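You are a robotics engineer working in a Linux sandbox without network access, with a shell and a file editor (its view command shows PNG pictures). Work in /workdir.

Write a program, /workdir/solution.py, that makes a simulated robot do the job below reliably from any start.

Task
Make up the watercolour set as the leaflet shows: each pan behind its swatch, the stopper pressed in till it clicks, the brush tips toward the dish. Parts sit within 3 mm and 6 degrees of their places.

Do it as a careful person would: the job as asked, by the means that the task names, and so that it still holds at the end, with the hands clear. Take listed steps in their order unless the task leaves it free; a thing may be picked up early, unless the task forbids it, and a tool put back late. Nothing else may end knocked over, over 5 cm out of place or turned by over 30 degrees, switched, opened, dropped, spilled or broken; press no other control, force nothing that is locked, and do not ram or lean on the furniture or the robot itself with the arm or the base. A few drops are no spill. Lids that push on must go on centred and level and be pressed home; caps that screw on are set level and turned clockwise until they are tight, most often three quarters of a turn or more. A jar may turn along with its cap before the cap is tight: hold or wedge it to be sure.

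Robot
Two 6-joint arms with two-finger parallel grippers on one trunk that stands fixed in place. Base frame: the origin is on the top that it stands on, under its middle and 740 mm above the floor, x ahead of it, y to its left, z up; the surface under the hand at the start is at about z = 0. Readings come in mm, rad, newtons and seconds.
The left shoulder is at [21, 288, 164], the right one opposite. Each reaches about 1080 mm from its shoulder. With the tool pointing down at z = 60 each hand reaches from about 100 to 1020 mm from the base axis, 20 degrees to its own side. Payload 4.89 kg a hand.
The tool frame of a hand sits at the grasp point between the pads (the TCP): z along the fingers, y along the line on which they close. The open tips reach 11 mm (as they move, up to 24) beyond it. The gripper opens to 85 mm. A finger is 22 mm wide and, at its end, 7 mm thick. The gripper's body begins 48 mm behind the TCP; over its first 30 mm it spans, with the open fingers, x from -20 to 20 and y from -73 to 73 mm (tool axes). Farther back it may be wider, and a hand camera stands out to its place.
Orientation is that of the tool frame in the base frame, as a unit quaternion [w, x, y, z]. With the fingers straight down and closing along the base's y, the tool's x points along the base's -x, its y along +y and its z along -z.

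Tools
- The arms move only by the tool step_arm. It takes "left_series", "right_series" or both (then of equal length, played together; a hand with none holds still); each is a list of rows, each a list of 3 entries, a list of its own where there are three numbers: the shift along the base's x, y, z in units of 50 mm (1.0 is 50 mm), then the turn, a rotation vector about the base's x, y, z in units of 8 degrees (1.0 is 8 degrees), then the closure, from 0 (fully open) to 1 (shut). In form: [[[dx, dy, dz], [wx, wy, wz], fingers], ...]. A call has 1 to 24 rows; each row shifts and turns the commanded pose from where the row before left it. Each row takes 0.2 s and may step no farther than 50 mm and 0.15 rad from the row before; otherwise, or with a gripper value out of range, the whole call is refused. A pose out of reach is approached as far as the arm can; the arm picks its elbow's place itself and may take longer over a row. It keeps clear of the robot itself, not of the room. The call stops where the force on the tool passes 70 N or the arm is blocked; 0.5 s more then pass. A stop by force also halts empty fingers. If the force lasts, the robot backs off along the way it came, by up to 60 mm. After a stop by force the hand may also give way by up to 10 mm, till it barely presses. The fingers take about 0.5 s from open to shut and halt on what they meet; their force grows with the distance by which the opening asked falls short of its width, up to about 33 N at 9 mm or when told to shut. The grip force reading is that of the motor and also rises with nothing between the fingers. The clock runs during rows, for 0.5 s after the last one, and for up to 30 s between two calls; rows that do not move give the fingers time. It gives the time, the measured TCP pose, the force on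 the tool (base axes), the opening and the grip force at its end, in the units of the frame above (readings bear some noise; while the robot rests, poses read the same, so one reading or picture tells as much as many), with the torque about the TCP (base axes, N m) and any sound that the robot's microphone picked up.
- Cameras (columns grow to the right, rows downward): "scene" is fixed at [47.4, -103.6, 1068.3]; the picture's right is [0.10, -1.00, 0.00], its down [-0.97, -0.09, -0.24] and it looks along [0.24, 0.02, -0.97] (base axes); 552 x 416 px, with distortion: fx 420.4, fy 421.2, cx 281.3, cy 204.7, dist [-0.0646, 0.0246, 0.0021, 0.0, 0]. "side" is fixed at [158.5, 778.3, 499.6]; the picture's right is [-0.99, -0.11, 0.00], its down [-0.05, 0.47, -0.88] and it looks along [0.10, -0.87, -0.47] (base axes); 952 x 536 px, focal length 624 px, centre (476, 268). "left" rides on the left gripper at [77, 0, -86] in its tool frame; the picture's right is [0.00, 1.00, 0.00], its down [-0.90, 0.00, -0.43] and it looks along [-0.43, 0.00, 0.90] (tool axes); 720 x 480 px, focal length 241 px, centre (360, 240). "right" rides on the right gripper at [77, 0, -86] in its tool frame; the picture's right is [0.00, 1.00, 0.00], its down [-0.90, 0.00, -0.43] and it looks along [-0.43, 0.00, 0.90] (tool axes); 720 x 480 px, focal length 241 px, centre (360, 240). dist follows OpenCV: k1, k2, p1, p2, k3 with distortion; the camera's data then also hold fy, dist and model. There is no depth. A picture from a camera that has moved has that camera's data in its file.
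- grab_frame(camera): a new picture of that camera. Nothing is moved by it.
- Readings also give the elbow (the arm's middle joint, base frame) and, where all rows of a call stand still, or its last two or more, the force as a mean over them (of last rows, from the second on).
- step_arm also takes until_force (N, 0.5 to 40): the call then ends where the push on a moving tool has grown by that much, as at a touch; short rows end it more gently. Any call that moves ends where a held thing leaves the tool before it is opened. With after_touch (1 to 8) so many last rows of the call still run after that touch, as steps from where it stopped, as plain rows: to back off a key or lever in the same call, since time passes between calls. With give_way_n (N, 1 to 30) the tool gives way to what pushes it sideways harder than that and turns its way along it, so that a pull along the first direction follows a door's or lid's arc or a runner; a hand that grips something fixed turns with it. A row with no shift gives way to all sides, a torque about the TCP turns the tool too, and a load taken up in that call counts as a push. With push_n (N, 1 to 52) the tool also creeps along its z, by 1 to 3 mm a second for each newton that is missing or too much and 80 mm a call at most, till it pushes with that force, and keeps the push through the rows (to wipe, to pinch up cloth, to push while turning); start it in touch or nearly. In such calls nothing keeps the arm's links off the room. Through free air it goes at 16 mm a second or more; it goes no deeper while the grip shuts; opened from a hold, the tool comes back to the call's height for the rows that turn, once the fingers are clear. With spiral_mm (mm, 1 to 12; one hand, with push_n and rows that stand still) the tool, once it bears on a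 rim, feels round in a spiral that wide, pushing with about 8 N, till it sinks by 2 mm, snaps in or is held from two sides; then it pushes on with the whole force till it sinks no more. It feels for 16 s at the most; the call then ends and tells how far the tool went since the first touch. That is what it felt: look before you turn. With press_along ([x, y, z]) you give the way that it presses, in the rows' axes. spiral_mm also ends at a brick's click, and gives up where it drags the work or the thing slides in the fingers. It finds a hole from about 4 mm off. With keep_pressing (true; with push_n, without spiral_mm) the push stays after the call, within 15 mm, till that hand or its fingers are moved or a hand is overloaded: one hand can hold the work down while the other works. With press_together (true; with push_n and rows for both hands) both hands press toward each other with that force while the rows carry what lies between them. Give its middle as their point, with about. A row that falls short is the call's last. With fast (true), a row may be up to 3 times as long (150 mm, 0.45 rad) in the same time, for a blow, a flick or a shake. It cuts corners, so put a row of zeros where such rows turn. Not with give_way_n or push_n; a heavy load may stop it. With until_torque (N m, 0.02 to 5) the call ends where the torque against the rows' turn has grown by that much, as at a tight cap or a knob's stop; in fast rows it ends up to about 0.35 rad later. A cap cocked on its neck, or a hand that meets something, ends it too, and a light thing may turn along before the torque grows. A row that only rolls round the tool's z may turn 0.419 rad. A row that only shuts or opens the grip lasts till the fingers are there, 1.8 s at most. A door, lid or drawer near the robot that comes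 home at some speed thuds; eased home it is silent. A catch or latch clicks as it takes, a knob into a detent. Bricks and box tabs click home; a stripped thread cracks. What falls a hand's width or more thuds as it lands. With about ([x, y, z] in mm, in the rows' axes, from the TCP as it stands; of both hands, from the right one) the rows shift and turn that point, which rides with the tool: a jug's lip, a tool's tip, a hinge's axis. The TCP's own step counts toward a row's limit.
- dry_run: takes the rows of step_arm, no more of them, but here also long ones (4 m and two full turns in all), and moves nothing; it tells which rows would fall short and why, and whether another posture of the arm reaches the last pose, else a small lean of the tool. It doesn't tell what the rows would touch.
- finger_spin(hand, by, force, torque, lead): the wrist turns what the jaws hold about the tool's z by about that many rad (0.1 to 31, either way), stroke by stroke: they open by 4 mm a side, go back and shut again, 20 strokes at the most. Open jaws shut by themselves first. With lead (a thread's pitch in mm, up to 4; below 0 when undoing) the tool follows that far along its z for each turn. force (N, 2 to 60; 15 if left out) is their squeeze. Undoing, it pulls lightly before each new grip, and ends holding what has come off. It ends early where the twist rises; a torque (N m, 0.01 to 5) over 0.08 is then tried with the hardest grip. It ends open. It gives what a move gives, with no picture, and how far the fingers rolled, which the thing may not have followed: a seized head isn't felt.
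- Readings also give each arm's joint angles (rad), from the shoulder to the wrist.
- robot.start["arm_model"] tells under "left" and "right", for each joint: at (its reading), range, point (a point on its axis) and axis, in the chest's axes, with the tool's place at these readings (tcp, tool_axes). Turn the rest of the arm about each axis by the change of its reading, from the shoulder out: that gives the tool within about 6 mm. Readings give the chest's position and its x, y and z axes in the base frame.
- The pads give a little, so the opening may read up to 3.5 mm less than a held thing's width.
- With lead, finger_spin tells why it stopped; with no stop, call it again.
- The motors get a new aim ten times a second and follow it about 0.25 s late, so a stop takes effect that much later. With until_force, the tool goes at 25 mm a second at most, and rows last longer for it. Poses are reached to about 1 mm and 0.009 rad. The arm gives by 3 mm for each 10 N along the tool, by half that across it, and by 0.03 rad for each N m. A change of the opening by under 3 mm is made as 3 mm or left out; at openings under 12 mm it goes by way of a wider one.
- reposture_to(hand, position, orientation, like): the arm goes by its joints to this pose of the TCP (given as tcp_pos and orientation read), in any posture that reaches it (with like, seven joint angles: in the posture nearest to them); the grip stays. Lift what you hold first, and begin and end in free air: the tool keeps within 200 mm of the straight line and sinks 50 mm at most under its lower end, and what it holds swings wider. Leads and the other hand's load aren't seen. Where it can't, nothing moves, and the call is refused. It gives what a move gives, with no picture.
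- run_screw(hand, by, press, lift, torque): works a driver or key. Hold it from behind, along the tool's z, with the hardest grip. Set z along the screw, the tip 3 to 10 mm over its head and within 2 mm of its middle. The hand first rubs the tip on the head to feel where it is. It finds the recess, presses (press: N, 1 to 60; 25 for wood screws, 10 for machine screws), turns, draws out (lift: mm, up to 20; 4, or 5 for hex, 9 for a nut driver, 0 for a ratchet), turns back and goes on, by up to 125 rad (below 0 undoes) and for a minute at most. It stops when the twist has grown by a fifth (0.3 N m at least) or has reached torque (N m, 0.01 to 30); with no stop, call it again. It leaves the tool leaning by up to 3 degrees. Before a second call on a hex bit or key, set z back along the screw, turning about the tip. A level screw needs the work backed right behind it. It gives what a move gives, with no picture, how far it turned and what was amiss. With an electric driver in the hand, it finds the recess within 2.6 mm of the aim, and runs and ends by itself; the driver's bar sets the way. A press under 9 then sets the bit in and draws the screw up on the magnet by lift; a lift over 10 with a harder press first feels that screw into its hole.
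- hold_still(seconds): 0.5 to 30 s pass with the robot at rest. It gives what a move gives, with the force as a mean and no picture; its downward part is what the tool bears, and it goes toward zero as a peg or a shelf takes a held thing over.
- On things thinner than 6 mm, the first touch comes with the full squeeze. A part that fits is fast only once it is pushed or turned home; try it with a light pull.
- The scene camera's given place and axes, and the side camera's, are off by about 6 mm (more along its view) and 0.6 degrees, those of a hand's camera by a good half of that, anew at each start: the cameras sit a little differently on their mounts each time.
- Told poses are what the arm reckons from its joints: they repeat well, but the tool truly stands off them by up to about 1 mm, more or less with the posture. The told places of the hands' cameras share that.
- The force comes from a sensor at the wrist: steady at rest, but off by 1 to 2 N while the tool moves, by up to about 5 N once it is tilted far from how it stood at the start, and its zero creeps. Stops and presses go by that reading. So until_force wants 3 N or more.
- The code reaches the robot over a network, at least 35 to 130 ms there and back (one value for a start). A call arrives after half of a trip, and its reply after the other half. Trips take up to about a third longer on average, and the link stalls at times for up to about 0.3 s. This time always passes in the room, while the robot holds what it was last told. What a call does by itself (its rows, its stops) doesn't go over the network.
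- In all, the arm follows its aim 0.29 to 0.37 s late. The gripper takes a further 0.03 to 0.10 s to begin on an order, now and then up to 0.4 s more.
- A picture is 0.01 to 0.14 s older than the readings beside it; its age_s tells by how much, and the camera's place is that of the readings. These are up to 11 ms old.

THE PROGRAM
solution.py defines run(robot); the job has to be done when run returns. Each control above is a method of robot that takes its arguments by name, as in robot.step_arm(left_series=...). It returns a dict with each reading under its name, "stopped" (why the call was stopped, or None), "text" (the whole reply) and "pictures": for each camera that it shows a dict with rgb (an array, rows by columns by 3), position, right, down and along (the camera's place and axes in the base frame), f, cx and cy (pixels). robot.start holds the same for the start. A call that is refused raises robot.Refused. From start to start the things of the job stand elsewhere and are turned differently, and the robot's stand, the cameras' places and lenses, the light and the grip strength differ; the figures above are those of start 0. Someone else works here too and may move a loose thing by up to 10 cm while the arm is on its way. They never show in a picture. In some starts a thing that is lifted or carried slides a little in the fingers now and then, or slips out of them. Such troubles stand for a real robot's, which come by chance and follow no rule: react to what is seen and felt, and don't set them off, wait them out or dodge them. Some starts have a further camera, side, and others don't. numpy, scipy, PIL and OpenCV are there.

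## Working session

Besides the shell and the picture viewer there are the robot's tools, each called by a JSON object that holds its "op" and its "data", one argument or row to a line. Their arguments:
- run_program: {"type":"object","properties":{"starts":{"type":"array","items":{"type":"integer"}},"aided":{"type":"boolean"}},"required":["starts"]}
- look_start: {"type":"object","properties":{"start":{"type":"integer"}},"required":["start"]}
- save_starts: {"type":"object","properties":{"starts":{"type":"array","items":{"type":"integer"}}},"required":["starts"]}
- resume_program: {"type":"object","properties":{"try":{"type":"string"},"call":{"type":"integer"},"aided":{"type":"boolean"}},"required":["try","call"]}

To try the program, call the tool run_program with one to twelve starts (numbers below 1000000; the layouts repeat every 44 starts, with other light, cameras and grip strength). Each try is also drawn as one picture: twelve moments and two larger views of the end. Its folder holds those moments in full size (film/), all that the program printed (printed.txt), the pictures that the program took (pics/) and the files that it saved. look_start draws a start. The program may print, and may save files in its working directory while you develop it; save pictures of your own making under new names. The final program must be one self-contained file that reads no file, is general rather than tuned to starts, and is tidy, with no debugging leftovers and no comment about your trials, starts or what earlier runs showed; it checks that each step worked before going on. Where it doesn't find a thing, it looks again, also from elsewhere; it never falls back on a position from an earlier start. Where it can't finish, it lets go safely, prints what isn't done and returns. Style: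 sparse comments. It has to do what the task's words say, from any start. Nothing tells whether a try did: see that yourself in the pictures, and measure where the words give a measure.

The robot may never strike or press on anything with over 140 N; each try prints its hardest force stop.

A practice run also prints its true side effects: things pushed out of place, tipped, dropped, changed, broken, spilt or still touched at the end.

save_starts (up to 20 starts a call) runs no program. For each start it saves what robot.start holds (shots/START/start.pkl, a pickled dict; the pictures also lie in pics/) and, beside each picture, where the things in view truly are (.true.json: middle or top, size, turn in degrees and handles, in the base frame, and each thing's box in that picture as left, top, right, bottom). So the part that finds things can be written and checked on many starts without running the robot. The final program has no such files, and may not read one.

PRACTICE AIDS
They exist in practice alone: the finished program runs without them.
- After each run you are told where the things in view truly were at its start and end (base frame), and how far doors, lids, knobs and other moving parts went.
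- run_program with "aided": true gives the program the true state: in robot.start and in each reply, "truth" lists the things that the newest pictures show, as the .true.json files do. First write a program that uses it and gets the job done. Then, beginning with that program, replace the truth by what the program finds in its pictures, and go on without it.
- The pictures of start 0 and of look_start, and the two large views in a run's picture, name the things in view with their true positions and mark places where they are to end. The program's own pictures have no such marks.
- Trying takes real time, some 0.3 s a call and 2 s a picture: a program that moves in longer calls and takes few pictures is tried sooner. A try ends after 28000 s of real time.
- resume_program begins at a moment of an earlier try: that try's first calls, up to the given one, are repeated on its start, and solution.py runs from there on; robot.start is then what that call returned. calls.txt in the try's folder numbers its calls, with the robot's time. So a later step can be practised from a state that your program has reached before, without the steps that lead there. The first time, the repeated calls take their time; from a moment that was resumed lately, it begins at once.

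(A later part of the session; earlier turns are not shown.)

```bash
cd /workdir && cat src/i_job.py
```

```text
LOOK_FROM, HOVER = 42.0, 16.0
TRIES, MOVES, TIME_ALLOWED = 12, 6, 2700


@dataclass
class Grasp:
    part: Part
    arm: Arm
    park: int
    turn: float
    lean: float
    opening: float
    held: Pose
    goal: Pose = None
    bias: Pose = None

    @property
    def key(self):
        return self.arm.hand, round(math.degrees(self.turn)), round(math.degrees(self.lean))

    @property
    def width(self):
        return self.part.kind.width(self.turn)

    @property
    def holds(self):
        return abs(self.arm.opening + 0.7 - self.width) < 3.3

    def load(self):
        """Spheres round the held part, with room for it to slide down and for long ends to droop."""
        spheres = self.part.kind.spheres()
        spheres[:, 2] -= 4 + 0.3 * np.maximum(np.abs(spheres[:, 0] - self.held.inv().p[0]) - 40, 0)
        return carry(self.held, spheres)

    def over(self, goal):
        """Where the tool waits before it sets the part down in a pose."""
        tool = goal @ self.held.inv()
        spheres = carry(tool, self.load())
        return tool.shifted(max(HOVER, 3 - (spheres[:, 2] - spheres[:, 3]).min()) * UP)


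class Odds:
    """Where a hole may truly be, about the place that the pictures give for it; x is toward the camera's view."""
    OFFSETS = corners(np.linspace(-2, 2, 17), np.linspace(-2, 2, 17), (0,))
    ENTERS = cdist(OFFSETS, OFFSETS, 'chebyshev') < 0.55

    def __init__(self):
        self.odds = (1 + norm(self.OFFSETS / (0.9, 0.5, 1)) ** 2) ** -2

    def missed(self, at):
        self.odds[np.abs(self.OFFSETS - at)[:, :2].max(1) < 0.6] *= 0.15

    def best(self):
        return self.OFFSETS[(self.ENTERS @ self.odds).argmax()]


def lifted(tool):
    return backed_off(tool, 24).shifted(3 * UP)


class Planner(Body):
    """Chooses the hand and the grip for a part."""

    def grips(self, part, batch, banned):
        """The ways to grip a part where it lies, best first."""
        kind, options = part.kind, []
        for arm in self.arms:
            parks, spaces = self.usable_parks(arm), {}
            for turn, (lean, offset) in itertools.product(kind.turns, batch):
                hold = kind.hold(turn, lean, offset)
                tool = part.pose @ hold
                stops = [(arm.chain.inverse(p), p) for p in (tool, backed_off(tool, LOOK_FROM))]
                if any(q is None for q, _ in stops) or not kind.landings(part.pose, turn, lean):
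                    continue
                for (park, others), slack in itertools.product(parks, (13, 7)):
                    opening = kind.width(turn) + slack
                    if (park, opening) not in spaces:
                        spaces[park, opening] = Space(self.room, arm, others, opening, [part])
                    spare = np.min([spaces[park, opening].spare(q, p, 1) for q, p in stops], 0)
                    grasp = Grasp(part, arm, park, turn, lean, opening, hold.inv())
                    if spare.min() > 0 and grasp.key not in banned:
                        cost = (0.4 * (arm is not self.active) + 0.5 * (park != parks[0][0]) + (park > 0)
                                + 0.15 * (13 - slack) - 0.2 * min(spare[-1], 5) + 0.06 * max(COMFORT - spare)
                                + 3 * abs(lean) + 0.3 * abs(stops[0][0][5]) + norm(tool.p - arm.chain.point[0]) / 500
                                + (kind.period and abs(math.sin(turn - kind.turns[0]))))
                        options.append((cost, grasp, others))
                        break
        return [option[1:] for option in sorted(options, key=lambda o: o[0])]

    def deliveries(self, grasp, others, goals, start):
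        """The poses at the goals to which a grip can bring its part, each with the way there from start."""
        room, arm, part, hold = self.room, grasp.arm, grasp.part, grasp.held.inv()
        space = Space(room, arm, others, grasp.width + 6, [part])
        loaded = Space(room, arm, others, grasp.width, [part], grasp.load())
        roll = arm.chain.inverse(start)
        for goal in goals if roll is not None else ():
            options = []
            for pose in part.kind.landings(goal, grasp.turn, grasp.lean):
                tool = pose @ hold
                q = arm.chain.inverse(tool)
                spare = np.full(1, -1) if q is None else space.spare(q, tool, 0.2)
                if spare.min() > 0 and space.fits(backed_off(tool, LOOK_FROM), 0.2) > 0:
                    off = max(norm(tool(CAMERA_AT)[:2] - room.tray((-25, 20, 0))[:2]), 60)
                    options.append((0.2 * abs(q[5] - roll[5]) + off / 60 + 0.06 * max(COMFORT - spare), pose))
            for _, pose in sorted(options, key=lambda o: o[0])[:2]:
                for legs in itertools.islice(loaded.routes(start, grasp.over(pose)), 1):
                    yield pose, legs + [[pose @ hold]]

    def plan(self, part, goals, banned):
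        """A grip that also lets the part be carried to one of the goals and be let go there."""
        for batch in part.kind.styles:
            tried = Counter()
            for grasp, others in self.grips(part, batch, banned):
                arm, tool = grasp.arm, part.pose @ grasp.held.inv()
                tried[arm, grasp.lean] += 1
                if tried[arm, grasp.lean] > 4:
                    continue
                for grasp.goal, carry_legs in self.deliveries(grasp, others, goals, lifted(tool)):
                    try:
                        self.use(arm, grasp.park)
                    except Trouble:
                        break
                    space = Space(self.room, arm, others, grasp.opening)
                    for legs in itertools.islice(space.routes(arm.pose, backed_off(tool, LOOK_FROM), arm.q), 1):
                        if arm.can_follow(legs + [[tool], [lifted(tool)]] + carry_legs):
                            return grasp
        return None


class Job(Planner):
    """Picks each part up and sets it into its place."""
    holding = None

    def look_before_grip(self, part, view):
        """The part's exact pose, provided that it still lies where it was seen."""
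        kind, was = part.kind, part.pose
        fit = kind.fit([view], was, part.colour, reaches=(6, 3, 2))
        rivals = [kind.fit([view], pose, part.colour)
                  for pose in kind.spot([view], window_round(was.p, max(kind.size) + 20), was.p[2], 2)]
        dbg('pre', part.name, fit.support, fit.count, fit.pose.p - was.p)
        if (fit.support < 0.55 or not self.room.has_colour(part, view, fit.pose) or norm(fit.pose.p - was.p) > 5
                or any(r.support > fit.support and 4 < norm(r.pose.p - fit.pose.p) < 18 for r in rivals)):
            raise Trouble(f'the {part.name} is not where it was')
        return fit.pose if kind.period else Pose(fit.pose.p, was.R)

    def take(self, grasp):
        arm, part, hold = grasp.arm, grasp.part, grasp.held.inv()
        self.travel(arm, backed_off(part.pose @ hold, LOOK_FROM), grasp.opening)
        view = self.look(arm)
        part.pose = self.look_before_grip(part, view)
        tool = (part.pose @ hold).shifted(arm.pose.p - view.tool.p)
        arm.reach(backed_off(tool, 24), step=25)
        if arm.move(tool, step=5, until_force=6) and norm(arm.pose.p - tool.p) > 1.8:
            dbg('met', arm.pose.p - tool.p, arm.force)
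            raise Trouble(f'the fingers met something at the {part.name}')
        arm.settle(tool, 0.8, 2)
        arm.move(opening=0, hold=3)
        dbg('grip', arm.opening, arm.force, 'at', arm.pose.p - tool.p)
        if not grasp.holds:
            raise Trouble(f'the fingers missed the {part.name}')
        view = self.look(arm)
        leeway = ON_TABLE if part.pose.tilt < 0.01 else part.kind.leeway / 4
        fit = part.kind.fit([view], part.pose, part.colour, leeway, axes=part.pose.R)
        if fit.support < 0.4:
            raise Trouble(f'the {part.name} does not sit well in the fingers')
        part.pose = fit.pose
        grasp.held, grasp.bias = view.tool.inv() @ fit.pose, flat(0, 0)
        grasp.bias = self.in_hand(view, grasp).pose.inv() @ fit.pose
        dbg('held', fit.support, grasp.held.p, 'bias', grasp.bias.p, np.degrees(rotvec(grasp.bias.R)))

    @staticmethod
    def in_hand(view, grasp):
        """The held part in a picture. It can slide down between the pads, and swing about the line between them."""
        kind, colour = grasp.part.kind, grasp.part.colour
        start, axes = view.tool @ grasp.held @ grasp.bias.inv(), rz(heading(view.tool))
        best, pivot = None, start(kind.grip)
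        for sway, swing, slide in [(kind.sway, 0, 0), *itertools.product((0.03,), (0, 0.15, -0.15), (0, 4, 8, 12))]:
            turn, leeway = rot(swing * axes[:, 1]), (0.03, 0.3, 4, 0.003, sway, 0.01 if kind.period else 1e-4)
            guess = Pose(pivot + turn @ (start.p - pivot) - slide * UP, turn @ start.R)
            fit = kind.fit([view], guess, colour, leeway, (5, 3, 2), axes)
            if best is None or fit.support > best.support + 0.06:
                best = fit
            if best.support > 0.8:
                break
        best.pose = best.pose @ grasp.bias
        return best

    @staticmethod
    def check_held(grasp):
        if not grasp.holds:
            raise Trouble(f'the {grasp.part.name} slipped out of the fingers')

    def lift(self, grasp):
        tool, self.holding = grasp.arm.aim, grasp
        grasp.arm.reach(tool.shifted(3 * UP), lifted(tool), step=12)
        self.check_held(grasp)

    def carry_over(self, grasp):
        self.travel(grasp.arm, grasp.over(grasp.goal), None, [grasp.part], grasp.load(), 36)
        self.check_held(grasp)

    def put(self, grasp, place):
        """Sets the held part into its place, given in the tray's frame."""
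        arm, part, kind, odds = grasp.arm, grasp.part, grasp.part.kind, Odds()
        for attempt in range(12):
            view = self.look(arm)
            fit = self.in_hand(view, grasp)
            if fit.support < 0.45:
                raise Trouble(f'the {part.name} has turned in the fingers')
            goal = self.see_tray(view, self.room.tray(place.p), [fit.pose(kind.hull())]) @ place
            goal = goal @ flat(0, 0, 0, 0 if kind.period else (goal.inv() @ fit.pose).yaw)
            dbg('  hand', fit.support, 'slid', (grasp.held.inv() @ view.tool.inv() @ fit.pose).p, np.degrees(rotvec((grasp.held.inv() @ view.tool.inv() @ fit.pose).R)), 'rel', (goal.inv() @ fit.pose).p, np.degrees(rotvec((goal.inv() @ fit.pose).R)))
            axes = rz(heading(arm.pose))
            if attempt:
                odds.missed((fit.pose.p - goal.p) @ axes)
            seat = goal.shifted(axes @ odds.best()) @ fit.pose.inv() @ arm.pose
            above = seat.shifted((kind.entry + 2) * UP)
            if attempt:
                arm.reach(arm.aim.at_height(above.p[2]))
            arm.settle(above, 0.35)
            arm.move(arm.aim.shifted(-(kind.entry + 4.5) * UP), step=2, until_force=7)
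            dbg('  down', attempt, 'aim', odds.best()[:2], 'end', (arm.pose.p - seat.p) @ axes, arm.force @ axes, arm.moment @ axes)
            self.check_held(grasp)
            if arm.pose.p[2] - seat.p[2] < kind.entry - 3.2:
                part.pose = self.room.tray @ place
                return
        raise Trouble(f'the {part.name} does not go into its place')

    def let_go(self, grasp):
        arm, self.holding = grasp.arm, None
        arm.move(opening=grasp.width + 6, hold=3)
        arm.reach(backed_off(arm.aim, 14), backed_off(arm.aim, LOOK_FROM), step=14, hold=1)

    def set_down(self, grasp):
        """Lowers the held part until it stands on what is below it."""
        arm = grasp.arm
        height = (arm.pose @ grasp.held)(grasp.part.kind.hull())[:, 2].min()
        arm.move(arm.aim.shifted(-(height + 3) * UP), step=4, until_force=7)
        self.check_held(grasp)
        grasp.part.come_to_rest(arm.pose @ grasp.held)
        self.let_go(grasp)

    def put_aside(self, grasp):
        arm = grasp.arm
        arm.move(arm.pose.shifted(12 * UP), step=6)
        spots = self.room.free_spots(grasp.part, 6)
        for grasp.goal, _ in self.deliveries(grasp, self.other(arm).body(), spots, arm.pose):
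            with suppress(Trouble):
                self.carry_over(grasp)
                break
            self.check_held(grasp)
        self.set_down(grasp)

    def free_hand(self):
        """After a trouble: sets down what is still held, and draws the open hand back."""
        arm, grasp = self.active, self.holding
        if grasp is not None:
            with suppress(Trouble):
                self.check_held(grasp)
                self.put_aside(grasp)
            if self.holding is not None:
                grasp.part.pose, self.holding = flat(*arm.pose.p[:2]), None
        with suppress(Trouble):
            if arm.asked == 0:
                arm.move(opening=min(FULL_OPENING, arm.opening + 8), hold=3)
            if arm.pose.p[2] < 70:
                arm.move(backed_off(arm.pose, 30), step=15)

    def press_home(self, part):
        """Presses on the stopper's top with shut fingers until it clicks."""
        arm, top = self.active, part.pose((part.kind.size[2] + tip_reach(0)) * UP)
        space = Space(self.room, arm, self.other(arm).body(), 0)
        tools = [Pose(top, pointing_down(heading(arm.pose) + turn)) for turn in (0, 1, -1, 2, -2, 3)]
        tool = next((t for t in tools if space.fits(t.shifted(3 * UP), 0) > 0), None)
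        if tool is None:
            raise Trouble('the stopper cannot be pressed from here')
        self.travel(arm, tool.shifted(16 * UP), 0)
        arm.move(hold=2)
        for force in (24, 38):
            arm.settle(tool.shifted(6 * UP), 0.6, 2)
            arm.move(tool.shifted(-18 * UP), step=1.5, until_force=force)
            dbg('press', arm.pose.p - tool.p, arm.force, arm.clicked)
            if arm.clicked:
                break
        arm.reach(tool.shifted(8 * UP), tool.shifted(30 * UP), step=12)
        arm.move(opening=50, hold=3)
        if not any(a.clicked for a in self.arms):
            raise Trouble('the stopper did not click')

    def seen_in_place(self, part, view, tray, least=0.5):
        guess = (tray @ part.place).shifted((part.kind is STOPPER and not part.placed) * 1.4 * UP)
        fit = part.kind.fit([view], guess, part.colour)
        dbg('seated', part.name, fit.support, fit.count, (guess.inv() @ fit.pose).p, np.degrees((guess.inv() @ fit.pose).yaw))
        return (fit.support > least and fit.count > 15 and part.sits_right(fit.pose, tray)
                and self.room.has_colour(part, view, fit.pose))

    def fetch(self, part, banned):
        """Brings a part to its place, or first to a spot on the table, to be righted or gripped anew."""
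        grasp = None if part.fallen else self.plan(part, [self.room.tray @ part.place], banned)
        direct = grasp is not None
        grasp = grasp or self.plan(part, self.room.free_spots(part, 3), banned)
        if grasp is None:
            banned.clear()
            raise Trouble(f'there is no way to grip the {part.name}')
        dbg('plan', part.name, grasp.key, grasp.park, grasp.opening, grasp.arm.clock, direct)
        place = self.room.tray.inv() @ grasp.goal
        banned.add(grasp.key)
        self.take(grasp)
        self.lift(grasp)
        banned.clear()
        self.carry_over(grasp)
        if not direct:
            self.set_down(grasp)
            part.doubted = not part.fallen
            return
        self.put(grasp, place)
        self.let_go(grasp)
        view = self.look(grasp.arm)
        tray = self.see_tray(view, part.pose.p, [part.solid()])
        grasp.arm.correct_mount(tray(place.p)[2] - place.p[2])
        if not self.seen_in_place(part, view, tray):
            raise Trouble(f'the {part.name} does not sit in its place')
        part.pose = self.room.tray @ part.place

    @property
    def late(self):
        return max(arm.clock for arm in self.arms) > TIME_ALLOWED

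    def attend(self, part):
        """Keeps at one part until it is in its place or the tries are spent."""
        room, banned, fetched = self.room, set(), 0
        for _ in range(TRIES):
            try:
                if room.tray_doubted:
                    self.locate_tray()
                if part.doubted:
                    was = part.pose
                    self.search(part)
                    if was is not None and norm(part.pose.p - was.p) > 8:
                        banned.clear()
                if not part.sits_right(part.pose, room.tray):
                    if fetched == MOVES:
                        return
                    self.fetch(part, banned)
                    fetched += 1
                if part.sits_right(part.pose, room.tray):
                    if part.kind is STOPPER:
                        self.press_home(part)
                    part.placed = True
                    return
            except Trouble as trouble:
                print(f'{part.name}: {trouble}')
                self.free_hand()
                part.doubted = True
                if isinstance(trouble, Lost) or self.late:
                    return

    def inspect(self):
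        """Looks the tray over. A part that another one rests on is vouched for by that one."""
        room, views, seen = self.room, [], set()
        for _ in range(3):
            for view in self.look_at(room.tray((0, 0, TRAY_TOP)), 210, views):
                views.append(view)
                tray = self.see_tray(view, room.tray.p)
                for part in reversed(room.parts):
                    if part.placed and part not in seen and self.seen_in_place(part, view, tray, 0.35):
                        seen |= {part, *room.supports(part)}
            if all(part in seen for part in room.parts if part.placed):
                return
        for part in room.parts:
            if part.placed and part not in seen:
                print(f'The {part.name} is not seen in its place')
                part.placed, part.doubted = False, True

    def make_up(self):
        room = self.room
        for arm in self.arms:
            arm.rise_over_leaflet()
        self.survey()
        for _ in range(3):
            for part in room.parts:
                if not part.placed and all(p.placed for p in room.supports(part)) and not self.late:
                    self.attend(part)
            try:
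                if room.tray_doubted:
                    self.locate_tray()
                self.inspect()
            except Trouble as trouble:
                print(f'Looking the set over: {trouble}')
                continue
            if all(part.placed for part in room.parts):
                return

    def withdraw(self):
        self.free_hand()
        for arm in (self.active, self.other(self.active)):
            with suppress(Trouble):
                self.park(arm)


def run(robot):
    job = Job(robot)
    try:
        job.make_up()
    except Exception as trouble:
        print(f'Stopped: {trouble}')
    with suppress(Knocked):
        job.withdraw()
    missing = [part.name for part in job.room.parts if not part.placed]
    print(f'Not done: {", ".join(missing)}.' if missing else 'The set is made up.')
```

```bash
cd /workdir && cat src/a_base.py src/e_find.py
```

```text
"""Make up the watercolour set in the order of its leaflet.

Lengths are in mm and angles in rad, in the robot's base frame. The tray and each part have a frame of
their own, with its origin under the middle; parts are gripped across their y axis.
"""
import copy
import itertools
import math
from collections import Counter
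from contextlib import suppress
from dataclasses import dataclass, field

import cv2
import numpy as np
from scipy.optimize import linear_sum_assignment
from scipy.spatial.distance import cdist
from scipy.spatial.transform import Rotation

PI = math.pi
UP = np.array([0.0, 0.0, 1.0])
HANDS = ('left', 'right')

# The tray: x runs from the yellow swatch toward the pot, y from the brushes toward the back row.
TRAY_SIZE = (256, 182, 18)
TRAY_TOP, FLOOR = 18.0, 12.0
WELLS = [(-107.9 + 27 * i, y) for y in (63.9, 11.9) for i in range(6)]
SWATCH_OFFSET = -22.75
SLOTS = [(-87.8, -52.9), (-25.9, -52.9)]
POT_RECESS, DISH_RECESS = (88.0, 48.0), (88.0, -40.0)
NOTCHES = [(-35.0, -38.0), (-35.0, -68.0)]
NOTCH_FLOOR, STAND_FLOOR, PLUG = FLOOR + 18, 18.0, 8.0
LEAFLET_WIDTH, LEAFLET_HEIGHT, LEAFLET_SLOPE = 418, 268, math.radians(59)

FAR_WALL, RIGHT_WALL = 640.0, -520.0
ON_TABLE = np.array([4, 4, 0.01, 1e-4, 1e-4, 0.1])
ANYHOW = np.array([4, 4, 5, 0.2, 0.2, 0.1])

CAMERA_AT = np.array([77.0, 0.0, -86.0])
CAMERA_TILT = math.radians(25.5)


def rot(v):
    return cv2.Rodrigues(np.asarray(v, float))[0]


def rotvec(R):
    return Rotation.from_matrix(R).as_rotvec()


def rz(a):
    return rot([0, 0, a])


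def norm(v):
    return np.linalg.norm(v, axis=-1)


def unit(v):
    v = np.asarray(v, float)
    return v / np.maximum(norm(v), 1e-9)[..., None]


def wrap(a, period=2 * PI):
    return (a + period / 2) % period - period / 2


def corners(xs, ys, zs):
    return np.array(list(itertools.product(xs, ys, zs)), float)


@dataclass
class Pose:
    p: np.ndarray
    R: np.ndarray = field(default_factory=lambda: np.eye(3))

    def __post_init__(self):
        self.p = np.array(self.p, float)

    def __call__(self, points):
        return np.asarray(points, float) @ self.R.T + self.p

    def __matmul__(self, other):
        return Pose(self(other.p), self.R @ other.R)

    def inv(self):
        return Pose(-self.p @ self.R, self.R.T)

    def shifted(self, d):
        return Pose(self.p + d, self.R)

    def at_height(self, z):
        return Pose([self.p[0], self.p[1], z], self.R)

    @property
    def yaw(self):
        return math.atan2(self.R[1, 0] - self.R[0, 1], self.R[0, 0] + self.R[1, 1])

    @property
    def tilt(self):
        return math.acos(min(1.0, max(-1.0, self.R[2, 2])))


def flat(x, y, z=0.0, yaw=0.0):
    return Pose([x, y, z], rz(yaw))


def pointing_down(yaw=0.0, lean=0.0):
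    """Tool axes. At yaw 0 the camera is on the robot's side; a lean above 0 lowers it."""
    return rz(yaw) @ rot([0, -lean, 0]) @ np.diag([-1.0, 1.0, -1.0])


def tip_reach(opening):
    """How far the finger tips stand beyond the TCP."""
    return math.sqrt(57.15 ** 2 - (opening / 2 - 5) ** 2) - 32.9


def mean_colour(views, points):
    total, weight = np.zeros(3), 1e-12
    for v in views:
        w = v.sees(points) * (200 / norm(points - v.C)) ** 6
        total, weight = total + w @ np.log(v.sample(v.project(points))), weight + w.sum()
    return total / weight


def colour_gap(a, b):
    """How unlike two paints are; brightness counts for less than hue, and dark channels for less than bright ones."""
    d = 2 * (np.logaddexp(a, 0) - np.logaddexp(b, 0))
    level = d.mean(-1, keepdims=True)
    return np.hypot(norm(d - level), 0.35 * level[..., 0])


def swatch_colours(views, tray):
    return np.array([mean_colour(views, tray(corners((x - 5, x, x + 5), y + SWATCH_OFFSET + np.array([-1, 1]),
                                                     (TRAY_TOP,)))) for x, y in WELLS])


def find_tray(views):
    top = TopView(views, (0, -480, 720, 480), TRAY_TOP, 5)
    wood = top.like(0.16, -0.32, 0.09)
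    w, h, _ = TRAY_SIZE
    score, yaw = top.sweep(lambda box: 2 * box(0, 0, 0, w, h) - 1.5 * box(0, 0, 0, w + 40, h + 40), [wood],
                           np.radians(np.arange(0, 180, 4)))
    for _, x, y, yaw in top.peaks(score, yaw, 0.25, 100, 1):
        bare = corners(range(50, 125, 8), (-78, -4, 4, 78), (0,))
        both = [flat(x, y, 0, yaw), flat(x, y, 0, yaw + PI)]
        swatches = np.array([(u, v + SWATCH_OFFSET, 0) for u, v in WELLS])
        return max(both, key=lambda t: top.at(wood, t(bare)).mean() - top.at(wood, t(swatches)).mean())
    return None


def find_leaflet(views):
    """The pose of the middle of the leaflet's lower edge, with x pointing behind it."""
    top = TopView(views, (250, -520, 720, 520), 4, 3)
    paper, w = top.like(0, -0.02, 0.06) * (top.light > 0.1), LEAFLET_WIDTH

    def score(box):
        ends = np.maximum(*[box(0, 8, s * (w / 2 + 20), 9, 20) for s in (1, -1)])
        return box(0, 8, 0, 9, w) - box(0, -10, 0, 9, w) - 0.3 * ends

    for _, x, y, yaw in top.peaks(*top.sweep(score, [paper], np.radians(np.arange(-40, 41, 1.5))), 0.3, 100, 1):
        run = np.array([1 / math.tan(LEAFLET_SLOPE), 0, 1])
        left, right = np.array([0, w / 2, 6]), np.array([0, -w / 2, 6])
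        edges = np.r_[edge_line(left, right, (-1, 0, 0), -BLUE, 8),
                      edge_line(left, left + 150 * run, (0, 1, 0), -BLUE, 8),
                      edge_line(right, right + 150 * run, (0, -1, 0), -BLUE, 8)]
        return fit_pose(views, lambda v, p: edges, flat(x, y, 0, yaw), ON_TABLE * 5, (14, 8, 4)).pose
    return None


def find_bounds(views):
    """How far the table top is seen to go, ahead and to the right."""
    top = TopView(views, (100, -760, 860, 400), 0, 4)
    table = top.table > 0.4
    rows = np.nonzero(table[:, :100].mean(1) > 0.3)[0]
    right = top.origin[1] + top.res * rows.min() if len(rows) else RIGHT_WALL
    columns = np.nonzero(table[int((right + 20 - top.origin[1]) / top.res):].mean(0) > 0.12)[0]
    return top.origin[0] + top.res * columns.max() if len(columns) else FAR_WALL, right


def style(leans, along=0.0, up=0.0):
    return [(math.radians(lean), np.array([along, 0, up])) for lean in leans]


class Kind:
    """What a sort of part looks like and how it is held.

    period: the turn after which it looks the same (0 if round). seen_at, res, least: the height, grain and least
    score of the top view in which it is sought. grip: where the finger tips go. turns: the ways round to grip it.
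    styles: batches of the tool's lean and the grip's offset, in the order in which they are tried. sway: how far
    it is likely to swing in the grip. entry: how deep it goes into its place. needs: what it rests on there.
    """
    period, turns, entry, sway = 0, np.arange(24) * PI / 12, 6.0, 0.003
    paint, needs, leeway, frame = np.zeros((1, 3)), None, ANYHOW, flat(0, 0)
    styles = [style([0, -12, 12]), style([-24, 22]), style([0, -12], up=3.8), style([-36]), style([-48])]

    def __init__(self):
        self.upright = self
        rolls = {0: (0,), PI: (0, PI / 2), 2 * PI: ()}[self.period]
        self.fallen = [Fallen(self, PI / 2, roll) for roll in rolls] + [Fallen(self, PI, roll) for roll in rolls[:1]]

    def tint(self, top):
        return np.clip((top.white - 0.2) / 0.25, 0, 1)

    def spot(self, views, window, z, count):
        top = TopView(views, window, z + self.seen_at, self.res)
        return [flat(x, y, z, yaw) for _, x, y, yaw in top.peaks(*self.score(top), self.least, 14, count)]

    def fit(self, views, pose, colour, leeway=ON_TABLE, reaches=(4, 3, 2), axes=np.eye(3)):
        return fit_pose(views, lambda v, p: self.edges(v, p, colour), pose, leeway, reaches, axes, self.grip)

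    def shows_top(self, views, pose, colour):
        """Above 0 where the views bear out that the part's top is where a pose has it, below 0 where they deny it."""
        top = pose(self.size[2] * UP)
        facing = [v for v in views if v.sees(top[None])[0] and unit(v.C - top) @ pose.R[:, 2] > 0.2]
        return self.fit(facing, pose, colour, ANYHOW / 10, (2, 2)).support - 0.7 if facing else 0.0

    def width(self, turn):
        return self.size[int(abs(math.cos(turn)) > 0.5)]

    def hold(self, turn, lean, offset):
        """The tool's pose in the part's frame."""
        R, (x, _, z) = pointing_down(turn, lean), self.grip + offset
        low = z + 11 * abs(math.sin(lean))
        middle = min((low + self.size[2]) / 2, low + 8)
        ahead = (middle - low) / math.cos(lean) - tip_reach(self.width(turn))
        return Pose([x, 0, middle] + R[:, 2] * ahead, R)

    def ways_round(self, pose):
        turns = {0: np.arange(12) * PI / 6, PI: (0, PI), 2 * PI: (0,)}[self.period]
        return [pose @ flat(0, 0, 0, turn) for turn in turns]

    def landings(self, goal, turn, lean):
        """The poses in which a grip may set the part down at a goal."""
        return self.ways_round(goal)

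    def hull(self):
        x, y, z = self.size / 2
        return corners((-x, x), (-y, y), (0, 2 * z)) if self.period else cylinder(x, 0, 2 * z)

    def spheres(self):
        x, y, z = self.size / 2
        if not self.period:
            return np.c_[cylinder(x - 3, 3, 2 * z - 3)[::4], np.full(20, 3)]
        points = corners(*[np.linspace(3 - h, h - 3, 2 + int(h / 10)) for h in (x, y)], (3, 2 * z - 3))
        return np.c_[points, np.full(len(points), 3)]


class Fallen(Kind):
    """A part upside down, or on its side with its top toward x. It is righted by quarter turns of the hand."""
    res, least = 1.5, 0.35
    styles = [style([-50, 40, -56, 34]), style([0, -12, 12]), style([-24, 22, 0], up=4)]

    def __init__(self, upright, pitch, roll):
        R = rot([0, pitch, 0]) @ rz(roll)
        self.upright, self.size = upright, np.abs(R @ upright.size)
        self.grip, self.seen_at = self.size[2] / 2 * UP, self.size[2] - 0.15 * self.size[2] * (not upright.period)
        self.frame = Pose(self.grip - R[:, 2] * upright.size[2] / 2, R)
        self.period = upright.period if pitch == PI else 2 * PI
        self.turns = upright.turns if pitch == PI else (0, PI, PI / 2, -PI / 2)

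    def hull(self):
        return self.frame(self.upright.hull())

    def spheres(self):
        return carry(self.frame, self.upright.spheres())

    def edges(self, view, pose, colour):
        hull = self.hull()
        top = hull[hull[:, 2] > hull[:, 2].max() - 0.01]
        return np.concatenate([edge_silhouette(view, pose, solid) for solid in (hull, top) if len(solid) > 3])

    def score(self, top):
        w, h, _ = self.size * (1 if self.period else 0.9)

        def patch(box):
            around = [box(0, s * (w / 2 + 5), 0, 4, h) for s in (1, -1)]
            around += [box(0, 0, s * (h / 2 + 5), w, 4) for s in (1, -1)]
            return box(0, 0, 0, w - 2, h - 2) - np.mean(around, 0)

        return top.sweep(patch, [self.upright.tint(top)], np.radians(np.arange(0, 180, 10)))

    def hold(self, turn, lean, offset):
        R, slant = pointing_down(turn, lean), 0.95 if abs(lean) > 0.5 else abs(lean)
        room = min(self.size[2], self.width(turn + PI / 2)) if abs(lean) > 0.5 else self.size[2]
        depth = min(6, (room / 2 - 2 - 11 * math.sin(slant)) / math.cos(slant)) - offset[2]
        return Pose(self.grip + R[:, 2] * (depth - tip_reach(self.width(turn))), R)

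    def landings(self, goal, turn, lean):
        """A steep lean is for tipping the part toward upright. Its top never lands facing the robot's trunk."""
        R = np.eye(3)
        if abs(lean) > 0.5:
            R = rot(rz(turn)[:, 1] * math.copysign(PI / 2, lean))
            if (R @ self.frame.R)[2, 2] < self.frame.R[2, 2] + 0.5:
                return []
        tipped = Pose(-R @ self.grip * (1, 1, 0) - (self.hull() @ R[2]).min() * UP, R)
        poses = [goal @ flat(0, 0, 0, yaw) @ tipped for yaw in np.arange(8) * PI / 4]
        return [pose for pose in poses if (pose @ self.frame).R[0, 2] > -0.3]


class Pan(Kind):
    size, period = np.array([20, 31, 15.0]), PI
    grip, turns = (0, 0, 6.8), (0, PI, PI / 2, -PI / 2)
    seen_at, res, least = 15, 1.0, 0.15
    paint = corners((-4, 0, 4), (-9, -3, 3, 9), (15,))

    def edges(self, view, pose, colour):
        mix = np.maximum(2 - np.exp(colour), 0.05)
        return edge_box(0, 0, 15.3, 16.4, 27.4, mix / mix.sum(), 1.5)

    def score(self, top):
        def rim(box):
            sides = [box(0, 9.1 * s, 0, 1, 25) - np.maximum(box(0, 5.5 * s, 0, 1, 21), box(0, 13 * s, 0, 1, 25))
                     for s in (1, -1)]
            sides += [box(0, 0, 14.6 * s, 15, 1) - np.maximum(box(0, 0, 11 * s, 11, 1), box(0, 0, 18.5 * s, 15, 1))
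                      for s in (1, -1)]
            sides = np.minimum(sides, 0.4)
            return sides.mean(0) + sides.min(0)

        return top.sweep(rim, [top.white], np.radians(np.arange(0, 180, 7.5)))


class Rest(Kind):
    size, period = np.array([14, 62, 24.0]), PI
    grip, turns, sway = (0, 0, 8.5), (PI / 2, -PI / 2, 0, PI), 0.03
    seen_at, res, least = 22, 1.5, 0.15

    def edges(self, view, pose, colour):
        flats = [(-30, -24.5, 24), (-18.5, -11.5, 18), (-5.5, 5.5, 24), (11.5, 18.5, 18), (24.5, 30, 24)]
        rows = [edge_line((7 * s, a, z), (7 * s, b, z), (s, 0, 0), -BLUE, 1.5) for a, b, z in flats for s in (1, -1)]
        return np.concatenate(rows + [edge_line((-5, 31 * s, 24), (5, 31 * s, 24), (0, s, 0), -BLUE, 1.2)
                                      for s in (1, -1)])

    def score(self, top):
        def bar(box):
            inside = np.minimum.reduce([box(0, 0, y, 9, 17) for y in (-20, 0, 20)])
            around = [box(0, 13 * s, 0, 4, 56) for s in (1, -1)] + [box(0, 0, 37 * s, 10, 4) for s in (1, -1)]
            return inside - 0.5 * np.mean(around, 0) - 0.5 * np.max(around, 0)

        return top.sweep(bar, [np.clip(top.white, -0.15, 0.6)], np.radians(np.arange(0, 180, 6)))

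    @staticmethod
    def notches(views, pose):
        """Above 0 where the notches show as bands of light and dark, below 0 where the rest is plain there."""
        bands, y = [], np.linspace(-27, 27, 37)
        for v in views:
            x, _, z = unit(pose.inv()(v.C) - 24 * UP)
            line = pose(corners((0,), y, (24,)) if z > abs(x) else corners((7 * np.sign(x),), y, (21.5,)))
            seen = v.sees(line)
            if seen.sum() > 18 and max(z, abs(x)) > 0.3:
                light = np.log(v.sample(v.project(line[seen]))).mean(1)
                bands.append(np.std(light - np.polyval(np.polyfit(y[seen], light, 2), y[seen])))
        return np.mean(bands) - 0.035 if bands else 0.0

    def fit(self, views, *args, **options):
        fit = super().fit(views, *args, **options)
        fit.support *= self.notches(views, fit.pose) >= 0
        return fit

    def shows_top(self, views, pose, colour):
        return self.notches(views, pose) if pose.tilt > 1 else super().shows_top(views, pose, colour)


class Dish(Kind):
    size, grip = np.array([48, 48, 18.0]), (0, 0, 7.5)
    seen_at, res, least = 18, 1.0, 0.15

    def edges(self, view, pose, colour):
        return np.r_[edge_circle(0, 0, 18, 24, -BLUE, 60), edge_circle(0, 0, 18, 21, LIGHT, 40)]

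    def score(self, top):
        white = np.clip(top.white, -0.15, 0.6)
        neutral = top.ring(top.like(0, 0, 0.06), 0, 22)
        return (top.ring(white, 21, 24) - top.ring(white, 26, 30)) * neutral, None


class Pot(Kind):
    size, grip = np.array([40, 40, 42.0]), (0, 0, 18.0)
    seen_at, res, least = 42, 1.0, 0.2

    def edges(self, view, pose, colour):
        return np.r_[edge_circle(0, 0, 42, 20, -BLUE), edge_circle(0, 0, 42, 17, LIGHT)]

    def tint(self, top):
        return top.like(-0.27, 0.14, 0.13)

    def score(self, top):
        rim = top.ring(top.light, 17, 20) - top.ring(top.light, 11, 15.5)
        return top.ring(self.tint(top), 0, 20) * (0.4 + np.clip(rim, 0, 1)), None


class Stopper(Kind):
    size, grip, entry = np.array([40, 40, 20.0]), (0, 0, 8.5), PLUG
    seen_at, res, least, needs = 20, 1.5, 0.4, Pot
    head = np.r_[cylinder(20.5, 8, 19), cylinder(19.5, 19, 20)]

    def edges(self, view, pose, colour):
        return edge_silhouette(view, pose, self.head)

    def hull(self):
        return np.r_[cylinder(15, 0, 8), cylinder(20.7, 8, 20)]

    def tint(self, top):
        return top.like(0.2, -0.17, 0.09)

    def score(self, top):
        brown = self.tint(top)
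        return top.ring(brown, 0, 19) - top.ring(brown, 23, 31), None


class Brush(Kind):
    size, period = np.array([154, 12, 12.0]), 2 * PI
    grip, turns, sway = (-22, 0, -4.0), (0, PI), 0.03
    styles = [style([0, -12, 12]), style([-24, 22]), style([0, -12], up=5.5), style([-36])]
    styles += [style([0, -12, 22, -24], along, 5.5) for along in (11, -11, 52, 30, -30, -46, 62)]
    seen_at, res, least, needs, leeway = 9, 1.5, 0.45, Rest, ANYHOW * (1, 1, 1, 0.001, 1, 1)
    handle = np.r_[cylinder(6, -75.5, 27.5), cylinder(4.5, -77, -76)][:, [2, 0, 1]] + [0, 0, 6]

    def edges(self, view, pose, colour):
        rows = edge_silhouette(view, pose, self.handle)
        arcs = [edge_circle(0, 0, x, 6.6, -RED, 28) for x in (27.5, 45)]
        for arc, s in zip(arcs, (-1, 1)):
            arc[:, 6:9] = 0, 0, s
            arc[:, :9] = arc[:, [2, 0, 1, 5, 3, 4, 8, 6, 7]]
        arcs = np.concatenate(arcs)
        arcs = arcs[unit(arcs[:, 1:3]) @ unit((pose.inv()(view.C) - [0, 0, 6])[1:]) > 0.4]
        arcs[:, 2] += 6
        return np.r_[rows[rows[:, 0] < 24], arcs]

    def score(self, top):
        def stick(box):
            flanks = np.maximum(box(0, -25, 13, 90, 4), box(0, -25, -13, 90, 4))
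            return 0.5 * (box(0, -25, 0, 100, 7) - flanks + box(1, 36, 0, 15, 7))

        return top.sweep(stick, [top.like(0.05, -0.43, 0.1), np.clip(top.red - 0.4, 0, 0.8) / 0.8],
                         np.radians(np.arange(0, 360, 5)))


KINDS = PAN, REST, DISH, POT, STOPPER, BRUSH = Pan(), Rest(), Dish(), Pot(), Stopper(), Brush()
```

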